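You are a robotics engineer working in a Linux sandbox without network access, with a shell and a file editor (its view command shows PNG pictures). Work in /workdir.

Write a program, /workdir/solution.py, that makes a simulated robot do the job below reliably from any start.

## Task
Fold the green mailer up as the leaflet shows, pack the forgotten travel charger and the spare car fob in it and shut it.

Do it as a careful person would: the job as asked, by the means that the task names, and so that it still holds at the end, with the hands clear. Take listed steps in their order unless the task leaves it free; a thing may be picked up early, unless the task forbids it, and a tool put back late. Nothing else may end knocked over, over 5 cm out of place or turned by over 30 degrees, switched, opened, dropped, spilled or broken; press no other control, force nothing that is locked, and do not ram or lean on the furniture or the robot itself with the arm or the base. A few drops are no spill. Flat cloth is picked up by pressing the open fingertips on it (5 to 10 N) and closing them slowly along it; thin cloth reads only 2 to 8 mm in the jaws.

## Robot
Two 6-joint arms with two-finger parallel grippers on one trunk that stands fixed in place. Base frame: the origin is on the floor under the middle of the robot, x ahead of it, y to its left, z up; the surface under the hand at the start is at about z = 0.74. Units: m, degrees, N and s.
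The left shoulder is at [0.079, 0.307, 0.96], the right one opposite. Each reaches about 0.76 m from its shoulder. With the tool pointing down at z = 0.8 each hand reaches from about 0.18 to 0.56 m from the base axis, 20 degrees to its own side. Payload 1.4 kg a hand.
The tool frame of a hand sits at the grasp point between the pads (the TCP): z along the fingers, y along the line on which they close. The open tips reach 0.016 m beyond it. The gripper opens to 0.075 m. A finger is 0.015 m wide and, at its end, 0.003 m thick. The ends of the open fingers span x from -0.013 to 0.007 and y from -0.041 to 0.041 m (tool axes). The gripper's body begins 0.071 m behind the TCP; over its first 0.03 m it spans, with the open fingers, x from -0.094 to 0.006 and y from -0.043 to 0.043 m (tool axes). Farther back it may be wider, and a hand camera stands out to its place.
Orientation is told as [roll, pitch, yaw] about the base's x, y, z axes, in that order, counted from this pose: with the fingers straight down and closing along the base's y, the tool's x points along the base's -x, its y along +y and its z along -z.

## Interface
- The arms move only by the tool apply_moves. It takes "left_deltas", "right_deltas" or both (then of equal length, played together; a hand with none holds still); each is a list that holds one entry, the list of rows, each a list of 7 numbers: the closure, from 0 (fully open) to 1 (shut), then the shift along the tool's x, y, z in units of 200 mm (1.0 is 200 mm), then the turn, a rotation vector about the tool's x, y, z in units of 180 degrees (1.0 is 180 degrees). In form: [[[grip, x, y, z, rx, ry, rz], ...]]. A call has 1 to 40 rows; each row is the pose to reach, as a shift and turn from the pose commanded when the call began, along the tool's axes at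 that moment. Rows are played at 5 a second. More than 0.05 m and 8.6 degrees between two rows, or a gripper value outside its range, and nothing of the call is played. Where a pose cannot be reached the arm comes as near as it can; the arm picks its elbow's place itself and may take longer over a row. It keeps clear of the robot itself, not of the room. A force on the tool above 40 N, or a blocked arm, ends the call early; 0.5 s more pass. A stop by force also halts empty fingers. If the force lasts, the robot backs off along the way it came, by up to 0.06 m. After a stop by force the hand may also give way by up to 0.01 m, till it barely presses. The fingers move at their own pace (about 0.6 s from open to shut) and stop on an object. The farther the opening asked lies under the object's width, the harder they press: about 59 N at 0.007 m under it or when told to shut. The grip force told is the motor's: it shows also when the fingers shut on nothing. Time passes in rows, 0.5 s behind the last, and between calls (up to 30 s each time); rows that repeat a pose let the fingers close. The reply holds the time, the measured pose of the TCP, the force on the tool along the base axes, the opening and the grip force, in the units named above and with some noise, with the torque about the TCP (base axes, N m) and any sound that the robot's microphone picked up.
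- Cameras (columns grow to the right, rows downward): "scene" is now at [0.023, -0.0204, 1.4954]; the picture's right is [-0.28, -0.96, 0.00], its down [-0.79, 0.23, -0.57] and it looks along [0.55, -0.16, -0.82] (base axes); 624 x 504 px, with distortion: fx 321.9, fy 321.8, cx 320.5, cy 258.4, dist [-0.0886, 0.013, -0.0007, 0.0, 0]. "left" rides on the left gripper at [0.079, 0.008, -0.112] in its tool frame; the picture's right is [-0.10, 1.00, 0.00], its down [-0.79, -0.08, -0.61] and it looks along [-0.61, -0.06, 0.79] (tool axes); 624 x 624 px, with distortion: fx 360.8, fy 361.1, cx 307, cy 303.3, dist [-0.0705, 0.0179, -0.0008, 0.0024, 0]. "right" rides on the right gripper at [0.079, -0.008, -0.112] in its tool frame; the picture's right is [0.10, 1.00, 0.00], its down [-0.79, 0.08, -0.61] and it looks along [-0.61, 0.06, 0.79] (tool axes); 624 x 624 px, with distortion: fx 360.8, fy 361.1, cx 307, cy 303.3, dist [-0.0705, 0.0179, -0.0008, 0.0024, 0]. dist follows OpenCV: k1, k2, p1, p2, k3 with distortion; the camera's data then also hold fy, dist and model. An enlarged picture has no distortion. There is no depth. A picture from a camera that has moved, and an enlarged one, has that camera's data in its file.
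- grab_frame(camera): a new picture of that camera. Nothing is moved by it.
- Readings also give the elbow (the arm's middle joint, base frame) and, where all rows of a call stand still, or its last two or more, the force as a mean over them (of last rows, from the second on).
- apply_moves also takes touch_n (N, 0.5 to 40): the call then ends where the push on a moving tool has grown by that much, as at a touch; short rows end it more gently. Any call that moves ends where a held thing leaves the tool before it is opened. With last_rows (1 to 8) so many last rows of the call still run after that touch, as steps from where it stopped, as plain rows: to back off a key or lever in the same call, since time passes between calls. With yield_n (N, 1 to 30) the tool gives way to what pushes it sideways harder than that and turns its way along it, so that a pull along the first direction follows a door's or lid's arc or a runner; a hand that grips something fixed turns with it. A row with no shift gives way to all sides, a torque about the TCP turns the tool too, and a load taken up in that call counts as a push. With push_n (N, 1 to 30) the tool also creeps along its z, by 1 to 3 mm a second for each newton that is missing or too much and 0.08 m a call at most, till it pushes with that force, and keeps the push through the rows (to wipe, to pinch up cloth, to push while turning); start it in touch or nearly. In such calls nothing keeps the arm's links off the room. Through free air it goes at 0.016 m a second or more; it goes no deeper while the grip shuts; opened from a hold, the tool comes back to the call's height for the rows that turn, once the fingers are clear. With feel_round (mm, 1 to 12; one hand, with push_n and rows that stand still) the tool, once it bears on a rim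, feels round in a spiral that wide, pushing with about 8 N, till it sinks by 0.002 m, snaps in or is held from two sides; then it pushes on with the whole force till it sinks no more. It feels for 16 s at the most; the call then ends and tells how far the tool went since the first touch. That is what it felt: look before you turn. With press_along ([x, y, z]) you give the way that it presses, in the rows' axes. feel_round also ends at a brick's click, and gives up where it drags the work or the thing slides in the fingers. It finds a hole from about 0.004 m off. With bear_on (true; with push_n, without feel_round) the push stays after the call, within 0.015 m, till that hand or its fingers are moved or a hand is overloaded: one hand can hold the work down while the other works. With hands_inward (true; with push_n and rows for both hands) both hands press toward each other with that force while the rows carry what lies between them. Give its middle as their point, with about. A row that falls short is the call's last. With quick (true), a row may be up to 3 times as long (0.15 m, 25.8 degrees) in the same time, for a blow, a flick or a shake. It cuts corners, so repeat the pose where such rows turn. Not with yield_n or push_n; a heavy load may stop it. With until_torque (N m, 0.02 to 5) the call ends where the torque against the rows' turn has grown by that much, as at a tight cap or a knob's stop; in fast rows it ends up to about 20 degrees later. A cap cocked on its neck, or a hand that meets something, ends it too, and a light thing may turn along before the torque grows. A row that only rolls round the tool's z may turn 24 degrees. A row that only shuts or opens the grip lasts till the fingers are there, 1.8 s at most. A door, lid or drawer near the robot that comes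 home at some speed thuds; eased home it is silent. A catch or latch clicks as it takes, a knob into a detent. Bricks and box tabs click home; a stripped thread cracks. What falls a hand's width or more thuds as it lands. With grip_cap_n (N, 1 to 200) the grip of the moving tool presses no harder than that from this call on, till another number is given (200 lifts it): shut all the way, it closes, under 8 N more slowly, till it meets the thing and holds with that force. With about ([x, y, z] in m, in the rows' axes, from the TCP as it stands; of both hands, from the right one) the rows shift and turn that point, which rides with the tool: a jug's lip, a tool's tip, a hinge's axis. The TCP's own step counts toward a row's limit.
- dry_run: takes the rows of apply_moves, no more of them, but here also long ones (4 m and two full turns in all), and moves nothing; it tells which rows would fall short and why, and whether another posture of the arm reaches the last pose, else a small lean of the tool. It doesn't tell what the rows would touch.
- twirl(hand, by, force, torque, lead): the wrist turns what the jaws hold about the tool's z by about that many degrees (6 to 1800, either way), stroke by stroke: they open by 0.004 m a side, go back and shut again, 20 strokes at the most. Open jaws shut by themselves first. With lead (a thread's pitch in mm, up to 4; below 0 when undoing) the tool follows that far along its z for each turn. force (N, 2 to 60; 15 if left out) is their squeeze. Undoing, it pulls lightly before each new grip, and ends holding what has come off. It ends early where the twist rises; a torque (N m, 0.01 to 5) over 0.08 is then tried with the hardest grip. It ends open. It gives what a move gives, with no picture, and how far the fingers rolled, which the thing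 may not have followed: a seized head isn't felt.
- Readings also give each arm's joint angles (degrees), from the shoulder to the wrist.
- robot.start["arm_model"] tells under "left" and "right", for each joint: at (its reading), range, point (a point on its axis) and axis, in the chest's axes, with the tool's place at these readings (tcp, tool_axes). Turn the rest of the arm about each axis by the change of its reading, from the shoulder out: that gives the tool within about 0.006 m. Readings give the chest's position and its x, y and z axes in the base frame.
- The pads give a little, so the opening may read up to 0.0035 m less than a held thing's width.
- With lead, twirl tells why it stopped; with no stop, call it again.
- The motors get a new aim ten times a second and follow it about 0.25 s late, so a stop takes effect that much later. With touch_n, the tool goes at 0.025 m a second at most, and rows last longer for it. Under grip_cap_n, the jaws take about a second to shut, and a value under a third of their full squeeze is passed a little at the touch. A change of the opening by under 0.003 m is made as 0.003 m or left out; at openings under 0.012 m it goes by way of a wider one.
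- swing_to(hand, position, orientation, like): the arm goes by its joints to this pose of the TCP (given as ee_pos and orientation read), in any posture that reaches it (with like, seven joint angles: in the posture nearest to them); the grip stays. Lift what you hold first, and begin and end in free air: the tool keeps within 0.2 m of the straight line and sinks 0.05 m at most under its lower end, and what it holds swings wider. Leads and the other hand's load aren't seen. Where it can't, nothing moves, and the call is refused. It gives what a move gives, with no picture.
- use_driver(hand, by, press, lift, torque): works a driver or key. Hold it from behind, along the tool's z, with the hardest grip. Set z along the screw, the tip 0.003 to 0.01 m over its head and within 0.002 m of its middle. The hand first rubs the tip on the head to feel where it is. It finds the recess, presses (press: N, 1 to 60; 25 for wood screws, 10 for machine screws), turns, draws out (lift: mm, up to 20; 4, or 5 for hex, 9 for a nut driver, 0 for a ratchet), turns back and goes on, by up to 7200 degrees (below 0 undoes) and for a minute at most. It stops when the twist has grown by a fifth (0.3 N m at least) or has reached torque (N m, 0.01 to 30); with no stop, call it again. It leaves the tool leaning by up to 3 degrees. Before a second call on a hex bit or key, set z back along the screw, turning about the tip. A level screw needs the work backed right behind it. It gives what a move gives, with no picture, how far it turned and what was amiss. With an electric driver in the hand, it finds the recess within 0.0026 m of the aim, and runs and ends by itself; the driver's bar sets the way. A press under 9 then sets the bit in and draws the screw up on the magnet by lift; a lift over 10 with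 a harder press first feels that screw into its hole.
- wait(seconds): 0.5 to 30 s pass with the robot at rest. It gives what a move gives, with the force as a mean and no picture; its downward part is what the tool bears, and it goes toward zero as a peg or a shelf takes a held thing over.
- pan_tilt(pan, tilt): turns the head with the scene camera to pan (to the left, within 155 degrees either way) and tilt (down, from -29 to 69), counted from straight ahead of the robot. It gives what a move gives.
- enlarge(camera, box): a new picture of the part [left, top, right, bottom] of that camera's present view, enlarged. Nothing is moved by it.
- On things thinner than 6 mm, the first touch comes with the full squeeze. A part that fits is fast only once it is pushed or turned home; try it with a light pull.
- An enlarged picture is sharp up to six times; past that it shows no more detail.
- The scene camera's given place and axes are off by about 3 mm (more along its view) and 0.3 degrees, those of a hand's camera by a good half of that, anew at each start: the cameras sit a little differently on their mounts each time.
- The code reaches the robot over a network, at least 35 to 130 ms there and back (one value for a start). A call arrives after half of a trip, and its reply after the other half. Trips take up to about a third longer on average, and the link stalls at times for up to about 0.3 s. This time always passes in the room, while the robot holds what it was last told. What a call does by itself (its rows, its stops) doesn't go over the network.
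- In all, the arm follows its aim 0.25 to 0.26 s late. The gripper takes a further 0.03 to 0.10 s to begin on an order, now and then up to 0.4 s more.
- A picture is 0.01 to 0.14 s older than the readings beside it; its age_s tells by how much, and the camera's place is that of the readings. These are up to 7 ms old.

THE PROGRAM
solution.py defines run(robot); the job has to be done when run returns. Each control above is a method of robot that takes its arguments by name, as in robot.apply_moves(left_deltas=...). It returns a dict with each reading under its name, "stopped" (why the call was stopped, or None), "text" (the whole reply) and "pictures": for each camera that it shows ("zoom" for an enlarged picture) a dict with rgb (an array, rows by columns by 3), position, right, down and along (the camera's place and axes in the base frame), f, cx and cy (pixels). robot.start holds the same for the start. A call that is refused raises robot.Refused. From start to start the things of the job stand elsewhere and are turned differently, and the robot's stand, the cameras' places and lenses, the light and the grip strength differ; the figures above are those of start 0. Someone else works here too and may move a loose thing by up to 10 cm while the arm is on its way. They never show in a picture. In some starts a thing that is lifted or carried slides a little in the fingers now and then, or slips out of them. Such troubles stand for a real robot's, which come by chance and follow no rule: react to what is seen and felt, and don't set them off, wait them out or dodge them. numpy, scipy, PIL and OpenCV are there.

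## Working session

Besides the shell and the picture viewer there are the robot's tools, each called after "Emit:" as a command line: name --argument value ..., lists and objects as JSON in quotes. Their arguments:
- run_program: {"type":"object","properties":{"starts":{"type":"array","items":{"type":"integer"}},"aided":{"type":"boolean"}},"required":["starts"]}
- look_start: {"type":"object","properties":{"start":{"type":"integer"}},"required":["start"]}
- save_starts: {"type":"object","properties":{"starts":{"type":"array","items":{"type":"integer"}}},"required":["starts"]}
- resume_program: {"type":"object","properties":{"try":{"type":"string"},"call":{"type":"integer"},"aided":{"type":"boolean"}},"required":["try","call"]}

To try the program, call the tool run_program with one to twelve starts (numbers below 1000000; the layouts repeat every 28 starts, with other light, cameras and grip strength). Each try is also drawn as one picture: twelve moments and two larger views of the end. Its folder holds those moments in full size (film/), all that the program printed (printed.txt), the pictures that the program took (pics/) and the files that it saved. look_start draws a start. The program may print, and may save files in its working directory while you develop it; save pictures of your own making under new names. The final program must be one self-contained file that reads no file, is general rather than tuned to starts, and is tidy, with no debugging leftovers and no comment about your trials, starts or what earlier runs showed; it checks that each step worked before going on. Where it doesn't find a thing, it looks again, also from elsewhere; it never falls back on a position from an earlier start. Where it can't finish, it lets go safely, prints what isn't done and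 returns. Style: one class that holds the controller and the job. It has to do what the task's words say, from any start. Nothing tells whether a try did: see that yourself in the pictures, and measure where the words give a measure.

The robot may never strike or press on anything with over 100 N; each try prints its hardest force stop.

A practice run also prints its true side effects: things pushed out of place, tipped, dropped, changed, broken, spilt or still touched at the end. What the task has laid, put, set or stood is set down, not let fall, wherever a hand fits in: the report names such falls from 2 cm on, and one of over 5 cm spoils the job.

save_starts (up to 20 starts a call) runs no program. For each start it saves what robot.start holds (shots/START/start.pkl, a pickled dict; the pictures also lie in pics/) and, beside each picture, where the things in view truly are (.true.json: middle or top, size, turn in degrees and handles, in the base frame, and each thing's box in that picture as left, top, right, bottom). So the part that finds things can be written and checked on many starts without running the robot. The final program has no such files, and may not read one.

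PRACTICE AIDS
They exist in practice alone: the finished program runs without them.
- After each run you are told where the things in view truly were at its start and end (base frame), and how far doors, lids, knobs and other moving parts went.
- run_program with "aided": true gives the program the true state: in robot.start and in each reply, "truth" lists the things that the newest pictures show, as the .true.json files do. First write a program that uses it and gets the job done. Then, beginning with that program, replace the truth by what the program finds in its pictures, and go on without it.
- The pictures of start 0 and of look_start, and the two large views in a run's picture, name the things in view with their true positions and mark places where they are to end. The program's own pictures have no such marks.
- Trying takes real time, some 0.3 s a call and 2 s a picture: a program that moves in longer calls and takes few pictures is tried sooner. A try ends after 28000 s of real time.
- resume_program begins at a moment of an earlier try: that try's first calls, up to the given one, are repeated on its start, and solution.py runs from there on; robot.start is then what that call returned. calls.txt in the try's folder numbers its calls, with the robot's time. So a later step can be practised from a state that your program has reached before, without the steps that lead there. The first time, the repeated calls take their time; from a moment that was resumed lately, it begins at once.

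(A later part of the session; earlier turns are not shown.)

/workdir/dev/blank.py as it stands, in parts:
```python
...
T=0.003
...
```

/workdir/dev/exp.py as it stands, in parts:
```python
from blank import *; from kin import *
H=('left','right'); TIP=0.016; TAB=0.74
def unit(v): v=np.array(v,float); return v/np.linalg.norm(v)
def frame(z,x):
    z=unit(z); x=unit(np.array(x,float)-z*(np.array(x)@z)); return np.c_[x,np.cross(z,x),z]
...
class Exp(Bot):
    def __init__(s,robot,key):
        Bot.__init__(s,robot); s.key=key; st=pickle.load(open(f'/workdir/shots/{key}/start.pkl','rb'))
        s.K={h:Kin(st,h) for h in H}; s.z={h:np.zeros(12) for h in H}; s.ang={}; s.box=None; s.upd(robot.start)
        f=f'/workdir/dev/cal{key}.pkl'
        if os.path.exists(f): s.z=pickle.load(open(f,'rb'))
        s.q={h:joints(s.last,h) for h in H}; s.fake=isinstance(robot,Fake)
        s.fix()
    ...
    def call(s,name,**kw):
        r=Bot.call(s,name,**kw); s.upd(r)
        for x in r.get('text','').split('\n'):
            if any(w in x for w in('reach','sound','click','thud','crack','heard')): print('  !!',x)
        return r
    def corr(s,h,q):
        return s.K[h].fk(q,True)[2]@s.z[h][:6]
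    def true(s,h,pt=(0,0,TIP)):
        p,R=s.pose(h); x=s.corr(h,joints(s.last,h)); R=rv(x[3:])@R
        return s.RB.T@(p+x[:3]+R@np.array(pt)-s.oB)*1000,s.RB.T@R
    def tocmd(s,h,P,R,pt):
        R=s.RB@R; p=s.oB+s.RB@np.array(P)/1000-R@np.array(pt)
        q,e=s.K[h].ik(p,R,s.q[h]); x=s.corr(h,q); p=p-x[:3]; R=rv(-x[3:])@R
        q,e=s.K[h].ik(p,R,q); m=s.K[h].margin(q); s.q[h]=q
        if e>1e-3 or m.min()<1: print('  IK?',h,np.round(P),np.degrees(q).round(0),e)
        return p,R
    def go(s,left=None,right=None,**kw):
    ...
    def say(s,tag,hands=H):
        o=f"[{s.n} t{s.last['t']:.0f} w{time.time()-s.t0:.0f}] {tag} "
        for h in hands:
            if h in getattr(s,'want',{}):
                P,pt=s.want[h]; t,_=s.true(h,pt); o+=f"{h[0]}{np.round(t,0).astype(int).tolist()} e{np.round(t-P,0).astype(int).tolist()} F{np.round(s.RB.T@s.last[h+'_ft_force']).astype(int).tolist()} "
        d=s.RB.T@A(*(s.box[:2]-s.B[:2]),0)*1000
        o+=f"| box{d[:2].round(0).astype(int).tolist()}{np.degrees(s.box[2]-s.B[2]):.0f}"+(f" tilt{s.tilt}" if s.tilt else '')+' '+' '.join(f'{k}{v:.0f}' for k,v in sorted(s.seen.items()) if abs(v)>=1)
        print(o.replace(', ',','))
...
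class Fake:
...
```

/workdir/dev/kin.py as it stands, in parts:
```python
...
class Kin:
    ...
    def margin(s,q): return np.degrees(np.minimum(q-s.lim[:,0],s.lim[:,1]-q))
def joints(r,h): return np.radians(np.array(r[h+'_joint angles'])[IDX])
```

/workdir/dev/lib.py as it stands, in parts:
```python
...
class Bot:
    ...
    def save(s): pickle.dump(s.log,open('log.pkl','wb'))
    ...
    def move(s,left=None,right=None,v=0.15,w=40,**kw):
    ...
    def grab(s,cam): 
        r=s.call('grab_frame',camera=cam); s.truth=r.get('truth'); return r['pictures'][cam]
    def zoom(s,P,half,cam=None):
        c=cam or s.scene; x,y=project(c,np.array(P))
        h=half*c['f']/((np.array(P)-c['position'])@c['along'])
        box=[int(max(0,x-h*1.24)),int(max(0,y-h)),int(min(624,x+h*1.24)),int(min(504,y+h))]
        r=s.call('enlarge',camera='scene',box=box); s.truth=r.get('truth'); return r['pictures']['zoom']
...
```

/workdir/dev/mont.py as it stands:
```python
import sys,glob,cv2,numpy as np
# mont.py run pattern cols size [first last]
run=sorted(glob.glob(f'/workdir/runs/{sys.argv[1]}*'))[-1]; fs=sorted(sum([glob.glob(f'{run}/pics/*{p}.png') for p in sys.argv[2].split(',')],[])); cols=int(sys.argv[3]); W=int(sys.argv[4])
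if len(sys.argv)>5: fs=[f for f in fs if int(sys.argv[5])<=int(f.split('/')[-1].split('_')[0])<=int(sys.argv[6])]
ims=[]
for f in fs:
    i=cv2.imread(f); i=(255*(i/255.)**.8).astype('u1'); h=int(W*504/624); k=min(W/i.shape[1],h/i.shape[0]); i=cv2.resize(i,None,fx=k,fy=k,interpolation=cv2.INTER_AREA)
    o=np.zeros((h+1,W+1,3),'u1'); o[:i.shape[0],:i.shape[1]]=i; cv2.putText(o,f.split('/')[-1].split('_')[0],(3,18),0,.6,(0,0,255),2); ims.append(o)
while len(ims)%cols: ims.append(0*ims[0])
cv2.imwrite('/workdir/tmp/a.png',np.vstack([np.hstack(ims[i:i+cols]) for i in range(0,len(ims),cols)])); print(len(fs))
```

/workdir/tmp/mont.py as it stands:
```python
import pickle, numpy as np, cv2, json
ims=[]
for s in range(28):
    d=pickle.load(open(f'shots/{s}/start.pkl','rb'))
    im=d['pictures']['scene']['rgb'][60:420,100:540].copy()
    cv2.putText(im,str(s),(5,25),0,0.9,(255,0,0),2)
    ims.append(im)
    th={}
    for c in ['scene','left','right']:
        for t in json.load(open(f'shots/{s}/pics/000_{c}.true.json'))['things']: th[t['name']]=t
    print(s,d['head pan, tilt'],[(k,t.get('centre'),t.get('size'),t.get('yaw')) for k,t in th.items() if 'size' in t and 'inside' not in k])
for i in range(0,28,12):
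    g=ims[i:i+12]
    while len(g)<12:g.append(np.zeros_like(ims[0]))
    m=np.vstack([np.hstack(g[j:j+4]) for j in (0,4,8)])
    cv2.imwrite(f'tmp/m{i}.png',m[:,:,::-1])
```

Emit:
run_program --starts '[4]' --aided true

```text
start 4: the program ran to its end; ended at 32 s after 29 calls; force stops 0; side effects: lp box is still touched; picture: runs/008_start4/film.png
truly, at the start (base frame, m): green mailer middle [0.38, -0.023, 0.741], turned -94.0 degrees; forgotten travel charger middle [0.517, 0.191, 0.75], turned -83.0 degrees; green mailer inside top [0.384, -0.023, 0.743], turned -94.0 degrees; spare car fob middle [0.415, -0.405, 0.748], turned -149.0 degrees; green mailer right inner wall middle [0.367, -0.226, 0.741], turned to 0.0 degrees (shut 90.0, open 0.0); green mailer right wall top middle [0.37, -0.19, 0.741], turned to 0.0 degrees (shut 90.0, open 0.0); green mailer right outer wall middle [0.372, -0.153, 0.741], turned to -0.0 degrees (shut 90.0, open 0.0); green mailer right front ear middle [0.283, -0.136, 0.741], turned to -0.0 degrees (shut 90.0, open 0.0); green mailer right back ear middle [0.462, -0.147, 0.741], turned to 0.0 degrees (shut 90.0, open 0.0); green mailer front wall middle [0.29, -0.017, 0.741], turned to 0.0 degrees (shut 90.0, open 0.0); green mailer right lid wing middle [0.553, -0.144, 0.741], turned to 0.0 degrees (shut 90.0, open 0.0); green mailer back wall middle [0.471, -0.029, 0.741], turned to -0.0 degrees (shut 90.0, open 0.0); green mailer left inner wall middle [0.393, 0.18, 0.741], turned to 0.0 degrees (shut 90.0, open 0.0); green mailer lid middle [0.56, -0.035, 0.741], turned to -0.0 degrees (shut 90.0, open 0.0); green mailer left wall top middle [0.391, 0.143, 0.741], turned to 0.0 degrees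 (shut 90.0, open 0.0); green mailer left front ear middle [0.298, 0.101, 0.741], turned to -0.0 degrees (shut 90.0, open 0.0)
truly, at the end (base frame, m): green mailer middle [0.38, -0.023, 0.741], turned -94.0 degrees; forgotten travel charger middle [0.517, 0.191, 0.75], turned -83.0 degrees; green mailer inside top [0.384, -0.024, 0.743], turned -94.0 degrees; spare car fob middle [0.415, -0.405, 0.748], turned -149.0 degrees; green mailer right inner wall middle [0.367, -0.226, 0.742], turned to 0.2 degrees (shut 90.0, open 0.0); green mailer left outer wall middle [0.389, 0.106, 0.742], turned to 0.0 degrees (shut 90.0, open 0.0); green mailer right wall top middle [0.37, -0.19, 0.742], turned to 0.2 degrees (shut 90.0, open 0.0); green mailer left wall top middle [0.391, 0.143, 0.742], turned to -0.0 degrees (shut 90.0, open 0.0); green mailer left back ear middle [0.477, 0.089, 0.742], turned to 0.0 degrees (shut 90.0, open 0.0); green mailer left front ear middle [0.298, 0.101, 0.742], turned to 0.0 degrees (shut 90.0, open 0.0); green mailer right outer wall middle [0.372, -0.153, 0.741], turned to -0.0 degrees (shut 90.0, open 0.0); green mailer back wall middle [0.471, -0.029, 0.741], turned to 0.0 degrees (shut 90.0, open 0.0); green mailer front wall middle [0.29, -0.018, 0.742], turned to 0.0 degrees (shut 90.0, open 0.0); green mailer left inner wall middle [0.393, 0.179, 0.742], turned to -0.0 degrees (shut 90.0, open 0.0); green mailer right front ear middle [0.283, -0.136, 0.742], turned to -0.0 degrees (shut 90.0, open 0.0); green mailer right back ear middle [0.462, -0.147, 0.742], turned to 0.0 degrees (shut 90.0, open 0.0)
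truly, parts that move: green mailer right inner wall turns from 90 (shut) to 0 (open) degrees: 0 at the start, -0.2 to 12.3 on the way, 0.2 at the end; green mailer right wall top turns from 90 (shut) to 0 (open) degrees: 0 at the start, -0.3 to 12.8 on the way, 0.2 at the end; green mailer right outer wall turns from 90 (shut) to 0 (open) degrees: -0 at the start, -0 to 7 on the way, -0 at the end; green mailer right front ear turns from 90 (shut) to 0 (open) degrees: -0 at the start, -0 to -0 on the way, -0 at the end; green mailer right back ear turns from 90 (shut) to 0 (open) degrees: 0 at the start, 0 to 0 on the way, 0 at the end; green mailer front wall turns from 90 (shut) to 0 (open) degrees: 0 at the start, 0 to 0 on the way, 0 at the end; green mailer right lid wing turns from 90 (shut) to 0 (open) degrees: 0 at the start, 0 to 0 on the way, 0 at the end; green mailer back wall turns from 90 (shut) to 0 (open) degrees: -0 at the start, -0 to -0 on the way, 0 at the end
[5 t7 w14] down l[-58,4,0] e[2,4,25] F[-5,-3,11] r[251,-1,41] e[1,-1,1] F[0,-1,1] | box[0,0]0 
[6 t9 w21] push20 r[231,1,1] e[19,1,3] F[5,0,3] | box[0,0]0 
[7 t10 w24] lift r[231,1,4] e[19,1,-6] F[4,1,0] | box[0,0]0 
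[8 t11 w28] lift r[230,1,12] e[18,1,-4] F[4,0,-1] | box[0,0]0 RI1 RO3 RT2
[9 t12 w30] lift r[229,1,18] e[19,1,-4] F[5,1,-1] | box[0,0]0 RI4 RO3 RT4
[10 t13 w32] lift r[227,1,29] e[21,1,-3] F[4,1,-1] | box[0,0]0 RI7 RO4 RT8
[11 t14 w34] lift r[221,1,43] e[21,1,-2] F[5,0,0] | box[0,0]0 RI12 RO6 RT13
[13 t15 w40] off r[262,-2,44] e[2,-2,-1] F[0,-1,1] | box[0,0]0 
[14 t18 w46] push8 r[231,0,1] e[19,0,3] F[5,-1,1] | box[0,0]0 
[15 t19 w50] lift r[231,0,8] e[19,0,-2] F[4,0,0] | box[0,0]0 RO2
[16 t20 w52] lift r[231,0,13] e[19,0,-3] F[3,1,-1] | box[0,0]0 RI2 RO4 RT2
[17 t20 w55] lift r[230,0,21] e[20,0,-1] F[5,1,0] | box[0,0]0 RI4 RO4 RT5
[18 t21 w58] lift r[227,0,30] e[21,0,-2] F[5,0,0] | box[0,0]0 RI8 RO5 RT8
[19 t22 w61] lift r[221,0,44] e[21,0,-1] F[5,0,0] | box[0,0]0 RI12 RO7 RT13
[21 t24 w66] off r[260,1,44] e[0,1,-1] F[0,1,0] | box[0,0]0 
[22 t26 w74] push0 r[221,3,6] e[9,3,8] F[2,1,4] | box[0,0]0 
[23 t27 w77] lift r[215,0,9] e[3,0,-1] F[-1,2,-1] | box[0,0]0 
[24 t28 w79] lift r[215,0,14] e[3,0,-2] F[-1,-1,-1] | box[0,0]0 
[25 t29 w81] lift r[213,-1,20] e[3,-1,-2] F[1,0,-1] | box[0,0]0 
[26 t30 w84] lift r[208,0,31] e[2,0,-1] F[0,0,0] | box[0,0]0 
[27 t30 w86] lift r[203,-1,43] e[3,-1,-2] F[1,-1,1] | box[0,0]0 
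[29 t32 w92] off r[260,-1,43] e[0,-1,-2] F[-1,0,1] | box[0,0]0
```

```bash
cd /workdir
cat > solution.py <<'E'
import sys; sys.path.insert(0,'/workdir/dev')
from exp import *
def run(robot):
    b=Exp(robot,4)
    try:
        b.call('pan_tilt',pan=0,tilt=60); b.scene=b.grab('scene')
        Rl=frame((0.6,0,-1),(0,-1,0))
        t=np.radians(15); Rr=frame((-.3,np.sin(t),-np.cos(t)),(1,0,0)); R=lambda *P:(P,Rr,1)
        b.go(left=[((-85,45,40),Rl,1)],right=[R(60,-135,40)]); b.scene=b.grab('scene')
        b.go(left=[((-85,45,0),Rl,1),((-85,45,-25),Rl,1)],v=.06); b.say('down')
        b.go(right=[R(60,-135,-2),R(60,-107,-2),R(60,-107,-2)],v=.06); b.say('push',['right'])
        for v,w in [(-107,15),(-102,28),(-92,36),(-85,34)]:
            b.go(right=[R(60,v,w)],v=.06); b.say('lift',['right'])
        b.zoom(b.oB+b.RB@A(.0,-.06,0.03),.12)
        def at(a,r=50): a=np.radians(a); return R(60,-57.5-r*np.cos(a)-4*np.sin(a),1.5+r*np.sin(a)-3*np.cos(a))
        cur=50
        for a in (60,90,110,130,150,165):
            b.go(right=[at(x) for x in np.linspace(cur,a,5)],v=.08); b.say('bent%d'%a,['right'])
            cur=max(a-70,15)
            b.go(right=[at(x) for x in np.linspace(a,cur,6)],v=.08); b.say('   back',['right'])
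        b.call('wait',seconds=10); b.say('wait',['right'])
        b.zoom(b.oB+b.RB@A(.0,-.06,0.03),.12)
    finally: b.save()
if __name__=='__main__':
    os.chdir('/tmp'); run(Fake(4))
E
python3 solution.py | grep -E "IK|!!"
```

```text
(no output)
```

Emit:
run_program --starts '[4]' --aided true

```text
start 4: the program ran to its end; ended at 48 s after 25 calls; force stops 0; side effects: lp box is still touched; picture: runs/009_start4/film.png
truly, at the start (base frame, m): green mailer middle [0.38, -0.023, 0.741], turned -94.0 degrees; forgotten travel charger middle [0.517, 0.191, 0.75], turned -83.0 degrees; green mailer inside top [0.384, -0.023, 0.743], turned -94.0 degrees; spare car fob middle [0.415, -0.405, 0.748], turned -149.0 degrees; green mailer right inner wall middle [0.367, -0.226, 0.741], turned to 0.0 degrees (shut 90.0, open 0.0); green mailer right wall top middle [0.37, -0.19, 0.741], turned to 0.0 degrees (shut 90.0, open 0.0); green mailer right outer wall middle [0.372, -0.153, 0.741], turned to -0.0 degrees (shut 90.0, open 0.0); green mailer right front ear middle [0.283, -0.136, 0.741], turned to -0.0 degrees (shut 90.0, open 0.0); green mailer right back ear middle [0.462, -0.147, 0.741], turned to 0.0 degrees (shut 90.0, open 0.0); green mailer front wall middle [0.29, -0.017, 0.741], turned to 0.0 degrees (shut 90.0, open 0.0); green mailer right lid wing middle [0.553, -0.144, 0.741], turned to 0.0 degrees (shut 90.0, open 0.0); green mailer back wall middle [0.471, -0.029, 0.741], turned to -0.0 degrees (shut 90.0, open 0.0); green mailer left inner wall middle [0.393, 0.18, 0.741], turned to 0.0 degrees (shut 90.0, open 0.0); green mailer lid middle [0.56, -0.035, 0.741], turned to -0.0 degrees (shut 90.0, open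 0.0); green mailer left wall top middle [0.391, 0.143, 0.741], turned to 0.0 degrees (shut 90.0, open 0.0); green mailer left front ear middle [0.298, 0.101, 0.741], turned to -0.0 degrees (shut 90.0, open 0.0)
truly, at the end (base frame, m): green mailer middle [0.384, -0.028, 0.742], turned -92.0 degrees; forgotten travel charger middle [0.517, 0.191, 0.75], turned -83.0 degrees; green mailer inside top [0.388, -0.028, 0.743], turned -92.0 degrees; green mailer left back ear middle [0.478, 0.088, 0.742], turned to 0.1 degrees (shut 90.0, open 0.0); green mailer left outer wall middle [0.388, 0.102, 0.742], turned to 0.0 degrees (shut 90.0, open 0.0); green mailer left wall top middle [0.39, 0.139, 0.742], turned to -0.0 degrees (shut 90.0, open 0.0); green mailer front wall middle [0.294, -0.025, 0.742], turned to -0.0 degrees (shut 90.0, open 0.0); green mailer right front ear middle [0.291, -0.144, 0.742], turned to -0.0 degrees (shut 90.0, open 0.0); green mailer back wall middle [0.475, -0.031, 0.741], turned to 0.0 degrees (shut 90.0, open 0.0); green mailer right outer wall middle [0.38, -0.158, 0.742], turned to -0.0 degrees (shut 90.0, open 0.0); green mailer left inner wall middle [0.391, 0.175, 0.742], turned to -0.0 degrees (shut 90.0, open 0.0); green mailer left lid wing middle [0.568, 0.076, 0.742], turned to 0.0 degrees (shut 90.0, open 0.0); green mailer left front ear middle [0.298, 0.093, 0.742], turned to 0.0 degrees (shut 90.0, open 0.0); green mailer lid middle [0.565, -0.034, 0.742], turned to -0.0 degrees (shut 90.0, open 0.0); green mailer right inner wall middle [0.378, -0.231, 0.742], turned to -0.0 degrees (shut 90.0, open 0.0); green mailer right back ear middle [0.47, -0.149, 0.742], turned to 0.0 degrees (shut 90.0, open 0.0)
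truly, parts that move: green mailer right inner wall turns from 90 (shut) to 0 (open) degrees: 0 at the start, 0 to 0 on the way, -0 at the end; green mailer right wall top turns from 90 (shut) to 0 (open) degrees: 0 at the start, 0 to 0 on the way, -0 at the end; green mailer right outer wall turns from 90 (shut) to 0 (open) degrees: -0 at the start, -0 to -0 on the way, -0 at the end; green mailer right front ear turns from 90 (shut) to 0 (open) degrees: -0 at the start, -0 to -0 on the way, -0 at the end; green mailer right back ear turns from 90 (shut) to 0 (open) degrees: 0 at the start, 0 to 0 on the way, 0 at the end; green mailer front wall turns from 90 (shut) to 0 (open) degrees: 0 at the start, 0 to 0 on the way, -0 at the end; green mailer right lid wing turns from 90 (shut) to 0 (open) degrees: 0 at the start, 0 to 0 on the way, 0 at the end; green mailer back wall turns from 90 (shut) to 0 (open) degrees: -0 at the start, -0 to -0 on the way, 0 at the end
  !! right hand out of reach, approached as far as the arm can: row 16 (row 16: the arm would meet the robot's body; short by 0.004 m and 1.0 degrees)
[5 t7 w13] down l[-82,51,-2] e[3,6,23] F[-3,-2,8] r[61,-133,43] e[1,2,3] F[0,-1,-1] | box[2,1]0 
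[6 t9 w16] push r[64,-128,1] e[4,-21,3] F[1,-8,11] | box[2,1]0 
[7 t10 w19] lift r[64,-111,14] e[4,-4,-1] F[0,0,0] | box[4,4]2 
[8 t11 w22] lift r[64,-102,28] e[4,0,0] F[-1,0,-1] | box[4,4]2 
[9 t12 w24] lift r[65,-92,36] e[5,0,0] F[0,0,-1] | box[4,4]2 
[10 t13 w25] lift r[65,-84,37] e[5,1,3] F[0,0,0] | box[4,4]2 
[12 t15 w30] bent60 r[63,-86,45] e[3,0,2] F[0,0,0] | box[4,4]2 
[13 t16 w34]    back r[63,-105,16] e[3,2,4] F[0,0,1] | box[4,4]2 
[14 t19 w41] bent90 r[63,-61,55] e[3,0,3] F[1,0,0] | box[4,4]2 
[15 t21 w46]    back r[62,-104,20] e[2,2,5] F[0,0,1] | box[4,4]2 
[16 t23 w53] bent110 r[65,-42,52] e[5,2,3] F[1,-2,1] | box[4,4]2 
[17 t25 w59]    back r[62,-97,35] e[2,2,4] F[0,0,0] | box[4,4]2 
[18 t27 w65] bent130 r[64,-28,44] e[4,0,2] F[2,-1,1] | box[5,4]2 
[19 t29 w69]    back r[63,-84,46] e[3,2,3] F[-2,2,-1] | box[5,4]2 
[20 t32 w75] bent150 r[66,-15,32] e[6,1,3] F[1,-1,1] | box[5,4]2 
[21 t33 w78]    back r[66,-68,52] e[6,2,1] F[-1,1,0] | box[5,4]2 
[22 t36 w84] bent165 r[66,-11,19] e[6,-1,1] F[2,-1,0] | box[5,4]2 
[23 t38 w88]    back r[63,-54,52] e[3,3,1] F[-1,2,0] | box[5,4]2 
[24 t48 w108] wait r[64,-55,52] e[4,2,0] F[-1,0,1] | box[5,4]2
```

View /workdir/runs/009_start4/film.png

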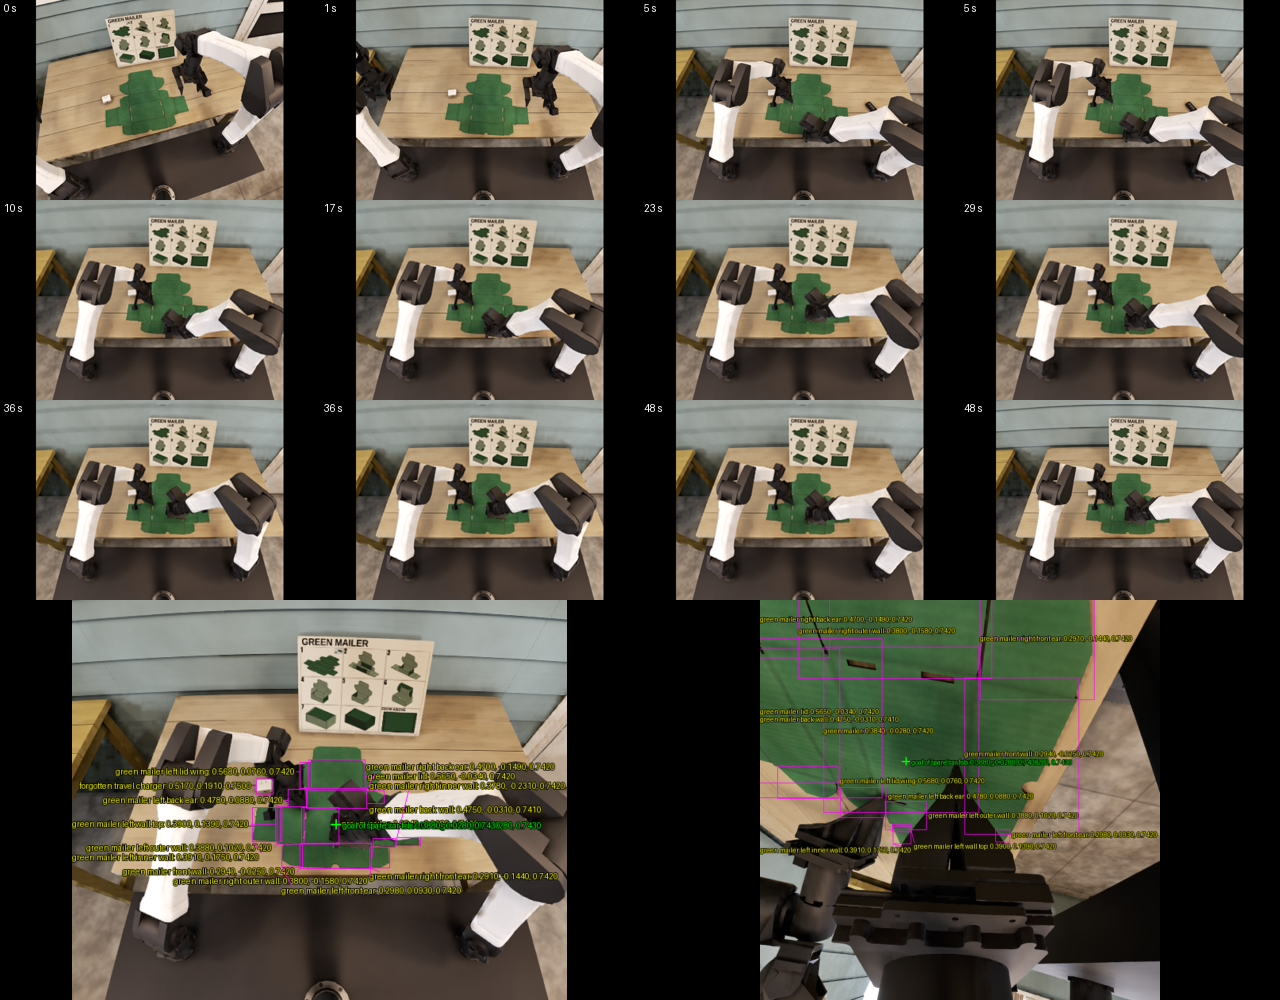

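```bash
cd /workdir; cat > tmp/t6.py <<'E'
import sys,glob; sys.path.insert(0,'dev')
from exp import *
X=[];Y=[]
for run,key in [('005',1),('006',4),('007',4),('008',4)]:
    L=pickle.load(open(glob.glob(f'runs/{run}*/log.pkl')[0],'rb')); st=pickle.load(open(f'shots/{key}/start.pkl','rb'))
    for h in H:
        K=Kin(st,h)
        for l in L:
            if l['name']!='apply_moves': continue
            S=l['state']; q=joints(S,h); q,_=K.ik(np.array(S[h+'_ee_pos']),rpy(*S[h+'_orientation']),q); qc,_=K.ik(*l['cmd'][h][:2],q)
            J=K.fk(q,True)[2]; tau=J.T@np.r_[S[h+'_ft_force'],S[h+'_torque']]
            X.append(q-qc);Y.append(tau)
X=np.array(X);Y=np.array(Y)
for i in range(6):
    k=X[:,i]@Y[:,i]/(X[:,i]@X[:,i]); print(i,k.round(1),'range',np.degrees(np.abs(X[:,i]).max()).round(1),'res',np.std(Y[:,i]-k*X[:,i]).round(3), 'free dq',np.degrees(np.percentile(X[:,i],[10,50,90])).round(2))
E
python3 tmp/t6.py
```

```text
0 71.3 range 2.1 res 0.259 free dq [-1.04 -0.16  0.11]
1 64.2 range 4.2 res 0.475 free dq [-3.36 -0.43  0.38]
2 61.7 range 1.4 res 0.407 free dq [-0.92 -0.22  0.29]
3 10.1 range 5.5 res 0.239 free dq [-0.34  0.36  4.22]
4 12.7 range 4.7 res 0.111 free dq [-1.61 -0.1   2.54]
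5 9.0 range 1.5 res 0.047 free dq [-0.83 -0.12  0.17]
```

```bash
cd /workdir
python3 - <<'E'
s=open('/workdir/dev/exp.py').read()
a=s.index("    def tocmd"); b=s.index("    def say")
s=s[:a]+'''    def tocmd(s,h,P,R,pt,F=None):
        R=s.RB@R; c=s.oB+s.RB@(np.array(P)+s.off[h])/1000; p=c-R@np.array(pt)
        q,e=s.K[h].ik(p,R,s.q[h]); x=s.corr(h,q); p=p-x[:3]; R=rv(-x[3:])@R
        q,e=s.K[h].ik(p,R,q); s.q[h]=q
        if F is not None:
            F=s.RB@np.array(F,float); q=q+s.K[h].fk(q,True)[2].T@np.r_[F,np.cross(R@np.array(pt),F)]/STIFF; p,R=s.K[h].fk(q)
        m=s.K[h].margin(q)
        if e>1e-3 or m.min()<1: print('  IK?',h,np.round(P),np.degrees(q).round(0),e)
        return p,R
    def go(s,left=None,right=None,**kw):
        a={}
        for h,path in(('left',left),('right',right)):
            if path:
                a[h]=[]
                for w in path:
                    P,R,g=w[:3]; pt=w[3] if len(w)>3 and w[3] is not None else (0,0,TIP); a[h].append((*s.tocmd(h,P,R,pt,w[4] if len(w)>4 else None),g))
                s.__dict__.setdefault('want',{})[h]=(np.array(P,float),pt)
        return s.move(**a,**kw)
    def zero(s,h,axis=2):
        P,pt=s.want[h]
        if not s.fake: s.off[h][axis]+=s.true(h,pt)[0][axis]-P[axis]
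'''+s[b:]
s=s.replace("return s.RB.T@(p+x[:3]+R@np.array(pt)-s.oB)*1000,","return s.RB.T@(p+x[:3]+R@np.array(pt)-s.oB)*1000-s.off[h],")
s=s.replace("s.ang={};","s.ang={}; s.off={h:np.zeros(3) for h in H};").replace("TAB=0.74","TAB=0.74; STIFF=A(75,75,70,10.5,11,10)")
open('/workdir/dev/exp.py','w').write(s)
E
cat > solution.py <<'E'
import sys; sys.path.insert(0,'/workdir/dev')
from exp import *
def run(robot):
    b=Exp(robot,4)
    try:
        b.call('pan_tilt',pan=0,tilt=60); b.scene=b.grab('scene')
        Rl=frame((0.6,0,-1),(0,-1,0))
        t=np.radians(15); Rr=frame((-.5,np.sin(t),-np.cos(t)),(1,0,0)); R=lambda *P,F=None:(P,Rr,1,None,F)
        b.go(left=[((-70,45,40),Rl,1)],right=[R(50,-133,40)]); b.scene=b.grab('scene')
        b.go(left=[((-70,45,3),Rl,1),((-70,45,3),Rl,1,None,(0,0,-14))],right=[R(50,-133,3),R(50,-133,3,F=(0,0,-2.5))],v=.06); b.say('down'); b.zero('right')
        b.go(right=[R(50,-133,3,F=(0,0,-.5)),R(50,-127,3,F=(0,3,-.5)),R(50,-127,3,F=(0,3,-.5))],v=.06); b.say('push',['right'])
        def at(a,r=50,F=0): a=np.radians(a); return R(50,-57.5-r*np.cos(a)-4*np.sin(a),1.5+r*np.sin(a)-3*np.cos(a)+4*np.cos(a)**2,F=(0,F*np.cos(a),-F*np.sin(a)))
        for a in (10,20,35):
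            b.go(right=[at(a,69.5,3)],v=.06); b.say('lift',['right'])
        b.go(right=[at(40,50,2)],v=.06); b.say('under',['right'])
        cur=40
        for a in (60,90,110,130,150,165):
            b.go(right=[at(x) for x in np.linspace(cur,a,5)],v=.08); b.say('bent%d'%a,['right'])
            if not b.fake and b.ang['F']<5: return
            cur=max(a-70,15)
            b.go(right=[at(x) for x in np.linspace(a,cur,6)],v=.08); b.say('   back',['right'])
        b.call('wait',seconds=10); b.say('wait',['right'])
        b.zoom(b.oB+b.RB@A(.0,-.06,0.03),.12)
    finally: b.save()
if __name__=='__main__':
    os.chdir('/tmp'); run(Fake(4))
E
python3 solution.py | grep -E "IK|!!"
```

```text
(no output)
```

Emit:
run_program --starts '[4]' --aided true

```text
start 4: the program ran to its end; ended at 15 s after 11 calls; force stops 0; side effects: lp box is still touched; picture: runs/010_start4/film.png
truly, at the start (base frame, m): green mailer middle [0.38, -0.023, 0.741], turned -94.0 degrees; forgotten travel charger middle [0.517, 0.191, 0.75], turned -83.0 degrees; green mailer inside top [0.384, -0.023, 0.743], turned -94.0 degrees; spare car fob middle [0.415, -0.405, 0.748], turned -149.0 degrees; green mailer right inner wall middle [0.367, -0.226, 0.741], turned to 0.0 degrees (shut 90.0, open 0.0); green mailer right wall top middle [0.37, -0.19, 0.741], turned to 0.0 degrees (shut 90.0, open 0.0); green mailer right outer wall middle [0.372, -0.153, 0.741], turned to -0.0 degrees (shut 90.0, open 0.0); green mailer right front ear middle [0.283, -0.136, 0.741], turned to -0.0 degrees (shut 90.0, open 0.0); green mailer right back ear middle [0.462, -0.147, 0.741], turned to 0.0 degrees (shut 90.0, open 0.0); green mailer front wall middle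 [0.29, -0.017, 0.741], turned to 0.0 degrees (shut 90.0, open 0.0); green mailer right lid wing middle [0.553, -0.144, 0.741], turned to 0.0 degrees (shut 90.0, open 0.0); green mailer back wall middle [0.471, -0.029, 0.741], turned to -0.0 degrees (shut 90.0, open 0.0); green mailer left inner wall middle [0.393, 0.18, 0.741], turned to 0.0 degrees (shut 90.0, open 0.0); green mailer lid middle [0.56, -0.035, 0.741], turned to -0.0 degrees (shut 90.0, open 0.0); green mailer left wall top middle [0.391, 0.143, 0.741], turned to 0.0 degrees (shut 90.0, open 0.0); green mailer left front ear middle [0.298, 0.101, 0.741], turned to -0.0 degrees (shut 90.0, open 0.0)
truly, at the end (base frame, m): green mailer middle [0.38, -0.023, 0.741], turned -94.0 degrees; forgotten travel charger middle [0.517, 0.191, 0.75], turned -83.0 degrees; green mailer inside top [0.384, -0.023, 0.743], turned -94.0 degrees; spare car fob middle [0.415, -0.405, 0.748], turned -149.0 degrees; green mailer left back ear middle [0.477, 0.089, 0.741], turned to 0.0 degrees (shut 90.0, open 0.0); green mailer left outer wall middle [0.388, 0.107, 0.742], turned to 0.0 degrees (shut 90.0, open 0.0); green mailer front wall middle [0.29, -0.017, 0.742], turned to -0.0 degrees (shut 90.0, open 0.0); green mailer right front ear middle [0.283, -0.136, 0.742], turned to -0.0 degrees (shut 90.0, open 0.0); green mailer back wall middle [0.471, -0.029, 0.741], turned to 0.0 degrees (shut 90.0, open 0.0); green mailer left wall top middle [0.391, 0.143, 0.742], turned to -0.0 degrees (shut 90.0, open 0.0); green mailer right outer wall middle [0.372, -0.153, 0.742], turned to -0.0 degrees (shut 90.0, open 0.0); green mailer left inner wall middle [0.393, 0.18, 0.742], turned to -0.0 degrees (shut 90.0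, open 0.0); green mailer left lid wing middle [0.567, 0.075, 0.742], turned to 0.0 degrees (shut 90.0, open 0.0); green mailer left front ear middle [0.298, 0.101, 0.742], turned to 0.0 degrees (shut 90.0, open 0.0); green mailer right wall top middle [0.37, -0.19, 0.742], turned to -0.0 degrees (shut 90.0, open 0.0); green mailer lid middle [0.56, -0.035, 0.742], turned to -0.0 degrees (shut 90.0, open 0.0)
truly, parts that move: green mailer right inner wall turns from 90 (shut) to 0 (open) degrees: 0 at the start, 0 to 0 on the way, 0 at the end; green mailer right wall top turns from 90 (shut) to 0 (open) degrees: 0 at the start, 0 to 0 on the way, -0 at the end; green mailer right outer wall turns from 90 (shut) to 0 (open) degrees: -0 at the start, -0 to -0 on the way, -0 at the end; green mailer right front ear turns from 90 (shut) to 0 (open) degrees: -0 at the start, -0 to -0 on the way, -0 at the end; green mailer right back ear turns from 90 (shut) to 0 (open) degrees: 0 at the start, 0 to 0 on the way, 0 at the end; green mailer front wall turns from 90 (shut) to 0 (open) degrees: 0 at the start, 0 to 0 on the way, -0 at the end; green mailer right lid wing turns from 90 (shut) to 0 (open) degrees: 0 at the start, 0 to 0 on the way, 0 at the end; green mailer back wall turns from 90 (shut) to 0 (open) degrees: -0 at the start, -0 to -0 on the way, 0 at the end
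[5 t8 w18] down l[-71,45,-4] e[-1,0,-7] F[-1,3,14] r[54,-134,3] e[4,-1,0] F[3,-2,5] | box[0,0]0 
[6 t10 w23] push r[46,-112,10] e[-4,15,7] F[0,0,0] | box[0,0]0 
[7 t11 w25] lift r[48,-112,20] e[-2,14,5] F[-1,-1,0] | box[0,0]0 
[8 t12 w28] lift r[50,-113,30] e[0,11,4] F[1,0,-1] | box[0,0]0 
[9 t13 w31] lift r[53,-108,43] e[3,9,1] F[0,1,-1] | box[0,0]0 
[10 t14 w33] under r[54,-94,36] e[4,4,3] F[2,-2,1] | box[0,0]0 
[11 t15 w38] bent60 r[53,-88,43] e[3,-2,-1] F[0,0,0] | box[0,0]0
```

```bash
cd /workdir; python3 - <<'E'
s=open('solution.py').read()
s=s.replace("b.go(right=[R(50,-133,3,F=(0,0,-.5)),R(50,-127,3,F=(0,3,-.5)),R(50,-127,3,F=(0,3,-.5))],v=.06); b.say('push',['right'])",
"b.go(right=[R(50,-133,3,F=(0,0,-1)),R(50,-120,3,F=(0,.7,-1))],v=.06); b.say('slide',['right'])\n        b.go(right=[R(50,-127,3,F=(0,3,-1))],v=.06); b.say('push',['right'])")
open('solution.py','w').write(s)
E
python3 solution.py | grep -E "IK|!!"
```

```text
(no output)
```

Emit:
run_program --starts '[4]' --aided true

```text
start 4: the program ran to its end; ended at 15 s after 12 calls; force stops 0; side effects: lp box is still touched; picture: runs/011_start4/film.png
truly, at the start (base frame, m): green mailer middle [0.38, -0.023, 0.741], turned -94.0 degrees; forgotten travel charger middle [0.517, 0.191, 0.75], turned -83.0 degrees; green mailer inside top [0.384, -0.023, 0.743], turned -94.0 degrees; spare car fob middle [0.415, -0.405, 0.748], turned -149.0 degrees; green mailer right inner wall middle [0.367, -0.226, 0.741], turned to 0.0 degrees (shut 90.0, open 0.0); green mailer right wall top middle [0.37, -0.19, 0.741], turned to 0.0 degrees (shut 90.0, open 0.0); green mailer right outer wall middle [0.372, -0.153, 0.741], turned to -0.0 degrees (shut 90.0, open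 0.0); green mailer right front ear middle [0.283, -0.136, 0.741], turned to -0.0 degrees (shut 90.0, open 0.0); green mailer right back ear middle [0.462, -0.147, 0.741], turned to 0.0 degrees (shut 90.0, open 0.0); green mailer front wall middle [0.29, -0.017, 0.741], turned to 0.0 degrees (shut 90.0, open 0.0); green mailer right lid wing middle [0.553, -0.144, 0.741], turned to 0.0 degrees (shut 90.0, open 0.0); green mailer back wall middle [0.471, -0.029, 0.741], turned to -0.0 degrees (shut 90.0, open 0.0); green mailer left inner wall middle [0.393, 0.18, 0.741], turned to 0.0 degrees (shut 90.0, open 0.0); green mailer lid middle [0.56, -0.035, 0.741], turned to -0.0 degrees (shut 90.0, open 0.0); green mailer left wall top middle [0.391, 0.143, 0.741], turned to 0.0 degrees (shut 90.0, open 0.0); green mailer left front ear middle [0.298, 0.101, 0.741], turned to -0.0 degrees (shut 90.0, open 0.0)
truly, at the end (base frame, m): green mailer middle [0.38, -0.023, 0.741], turned -94.0 degrees; forgotten travel charger middle [0.517, 0.191, 0.75], turned -83.0 degrees; green mailer inside top [0.384, -0.023, 0.743], turned -94.0 degrees; spare car fob middle [0.415, -0.405, 0.748], turned -149.0 degrees; green mailer left back ear middle [0.477, 0.09, 0.741], turned to 0.0 degrees (shut 90.0, open 0.0); green mailer left outer wall middle [0.388, 0.107, 0.742], turned to 0.0 degrees (shut 90.0, open 0.0); green mailer front wall middle [0.29, -0.017, 0.742], turned to -0.0 degrees (shut 90.0, open 0.0); green mailer right front ear middle [0.283, -0.136, 0.742], turned to -0.0 degrees (shut 90.0, open 0.0); green mailer back wall middle [0.471, -0.029, 0.741], turned to 0.0 degrees (shut 90.0, open 0.0); green mailer left wall top middle [0.391, 0.143, 0.742],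 turned to -0.0 degrees (shut 90.0, open 0.0); green mailer right outer wall middle [0.372, -0.153, 0.742], turned to -0.0 degrees (shut 90.0, open 0.0); green mailer left inner wall middle [0.393, 0.18, 0.742], turned to -0.0 degrees (shut 90.0, open 0.0); green mailer left lid wing middle [0.567, 0.075, 0.742], turned to 0.0 degrees (shut 90.0, open 0.0); green mailer left front ear middle [0.298, 0.101, 0.742], turned to 0.0 degrees (shut 90.0, open 0.0); green mailer right wall top middle [0.37, -0.19, 0.742], turned to -0.0 degrees (shut 90.0, open 0.0); green mailer lid middle [0.56, -0.035, 0.742], turned to -0.0 degrees (shut 90.0, open 0.0)
truly, parts that move: green mailer right inner wall turns from 90 (shut) to 0 (open) degrees: 0 at the start, 0 to 0 on the way, 0 at the end; green mailer right wall top turns from 90 (shut) to 0 (open) degrees: 0 at the start, 0 to 0 on the way, -0 at the end; green mailer right outer wall turns from 90 (shut) to 0 (open) degrees: -0 at the start, -0 to -0 on the way, -0 at the end; green mailer right front ear turns from 90 (shut) to 0 (open) degrees: -0 at the start, -0 to -0 on the way, -0 at the end; green mailer right back ear turns from 90 (shut) to 0 (open) degrees: 0 at the start, 0 to 0 on the way, 0 at the end; green mailer front wall turns from 90 (shut) to 0 (open) degrees: 0 at the start, 0 to 0 on the way, -0 at the end; green mailer right lid wing turns from 90 (shut) to 0 (open) degrees: 0 at the start, 0 to 0 on the way, 0 at the end; green mailer back wall turns from 90 (shut) to 0 (open) degrees: -0 at the start, -0 to -0 on the way, 0 at the end
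[5 t8 w16] down l[-72,46,-4] e[-2,1,-7] F[0,3,14] r[54,-134,3] e[4,-1,0] F[2,-2,5] | box[0,0]0 
[6 t9 w19] slide r[54,-133,3] e[4,-13,0] F[4,-8,13] | box[0,0]0 
[7 t10 w21] push r[46,-115,11] e[-4,12,8] F[0,0,0] | box[0,0]0 
[8 t11 w23] lift r[47,-114,20] e[-3,13,5] F[-1,-1,-1] | box[0,0]0 
[9 t12 w25] lift r[49,-112,31] e[-1,12,5] F[1,-1,0] | box[0,0]0 
[10 t13 w28] lift r[53,-109,44] e[3,8,2] F[0,1,-2] | box[0,0]0 
[11 t14 w30] under r[55,-95,36] e[5,4,2] F[0,-1,0] | box[0,0]0 
[12 t15 w33] bent60 r[52,-88,43] e[2,-2,-1] F[0,-2,1] | box[0,0]0
```

```bash
cd /workdir; cat > tmp/t7.py <<'E'
import sys; sys.path.insert(0,'dev')
from exp import *
b=Exp(Fake(4),4)
def C(h,P,R,d):
    b.tocmd(h,P,R,(0,0,TIP)); q=b.q[h]; p,Rr,J,_,_=b.K[h].fk(q,True); Jt=J[:3]+np.cross(J[3:].T,Rr[:,2]*TIP).T
    C=b.RB.T@Jt@np.diag(1/STIFF)@Jt.T@b.RB*1000; d=unit(d)
    return 'Cdd %.1f Cdw %.1f Cww %.1f  q %s'%(d@C@d,d@C[2],C[2,2],np.degrees(q).round(0))
for u in (80,0,-80):
  for side in (-.5,0,.4):
    for tl in (5,15):
        t=np.radians(tl); print('front',u,side,tl,C('right',(u,-127,0),frame((side,np.sin(t),-np.cos(t)),(1,0,0)),(0,1,0)))
t=np.radians(10)
print('side',C('right',(235,0,0),frame((-np.sin(t),0,-np.cos(t)),(0,-1,0)),(-1,0,0)))
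print('ear',C('right',(146,-85,0),frame((-np.sin(t),0,-np.cos(t)),(0,-1,0)),(-1,0,0)))
print('wing',C('right',(142,190,0),frame((-np.sin(t),0.3,-np.cos(t)),(0,-1,0)),(-1,0,0)))
E
python3 tmp/t7.py
```

```text
front 80 -0.5 5 Cdd 7.1 Cdw 2.2 Cww 1.8  q [ 44.  18. 148.  -7.  76. -42.]
front 80 -0.5 15 Cdd 6.0 Cdw 2.7 Cww 2.3  q [ 50.  17. 155. -20.  86. -40.]
front 80 0 5 Cdd 5.6 Cdw 0.9 Cww 1.4  q [ 55.  30. 124.  25.  94. -33.]
front 80 0 15 Cdd 4.8 Cdw 1.4 Cww 1.5  q [ 60.  29. 129.  17. 103. -29.]
front 80 0.4 5 Cdd 4.8 Cdw 0.2 Cww 2.6  q [ 60.  48. 100.  51. 103. -25.]
front 80 0.4 15 Cdd 4.3 Cdw 0.7 Cww 2.6  q [ 64.  47. 104.  46. 111. -19.]
front 0 -0.5 5 Cdd 6.4 Cdw 2.0 Cww 2.5  q [ 54.  27. 133.  -3.  80. -33.]
front 0 -0.5 15 Cdd 5.5 Cdw 2.3 Cww 2.9  q [ 60.  26. 138. -12.  90. -32.]
front 0 0 5 Cdd 5.5 Cdw 0.9 Cww 2.0  q [ 61.  41. 104.  35.  94. -27.]
front 0 0 15 Cdd 4.8 Cdw 1.4 Cww 2.1  q [ 66.  40. 109.  28. 104. -23.]
front 0 0.4 5 Cdd 4.9 Cdw 0.3 Cww 3.2  q [ 64.  61.  73.  66. 102. -21.]
front 0 0.4 15 Cdd 4.6 Cdw 0.7 Cww 3.3  q [ 68.  60.  78.  62. 110. -15.]
front -80 -0.5 5 Cdd 6.3 Cdw 1.9 Cww 3.4  q [ 61.  37. 114.   5.  83. -27.]
front -80 -0.5 15 Cdd 5.7 Cdw 2.1 Cww 3.8  q [ 65.  36. 119.  -3.  93. -27.]
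front -80 0 5 Cdd 5.8 Cdw 0.9 Cww 2.8  q [ 65.  55.  78.  48.  94. -23.]
front -80 0 15 Cdd 5.3 Cdw 1.3 Cww 2.9  q [ 69.  53.  83.  42. 104. -20.]
  IK? right [ -80 -127    0] [ 68.  89.  17.  95. 101. -18.] 0.0011659237095233384
front -80 0.4 5 Cdd 5.3 Cdw 0.3 Cww 4.0  q [ 68.  89.  17.  95. 101. -18.]
front -80 0.4 15 Cdd 5.1 Cdw 0.8 Cww 4.1  q [ 70.  82.  31.  87. 109. -12.]
side Cdd 4.4 Cdw 0.6 Cww 1.7  q [  1.  37. 113.  31.  80.   3.]
ear Cdd 4.8 Cdw 1.0 Cww 1.3  q [ 21.  27. 130.  20.  81.  23.]
wing Cdd 6.6 Cdw 1.3 Cww 4.4  q [10. 60. 68. 35. 85. 14.]
```

```bash
cd /workdir
python3 - <<'E'
s=open('solution.py').read()
s=s.replace("t=np.radians(15); Rr=frame((-.5,","t=np.radians(10); Rr=frame((0.1,").replace("R(50,-120,3,F=(0,.7,-1))","R(50,-120,3,F=(0,.8,-.8))").replace("R(50,-133,3,F=(0,0,-1))","R(50,-133,3,F=(0,0,-.8))")
s=s.replace("R(50,","R(75,").replace("(-70,45,","(-80,45,").replace(",3,F=",",1,F=").replace("R(75,-133,3)","R(75,-133,1)")
open('solution.py','w').write(s)
E
python3 solution.py | grep -E "IK|!!"
```

```text
(no output)
```

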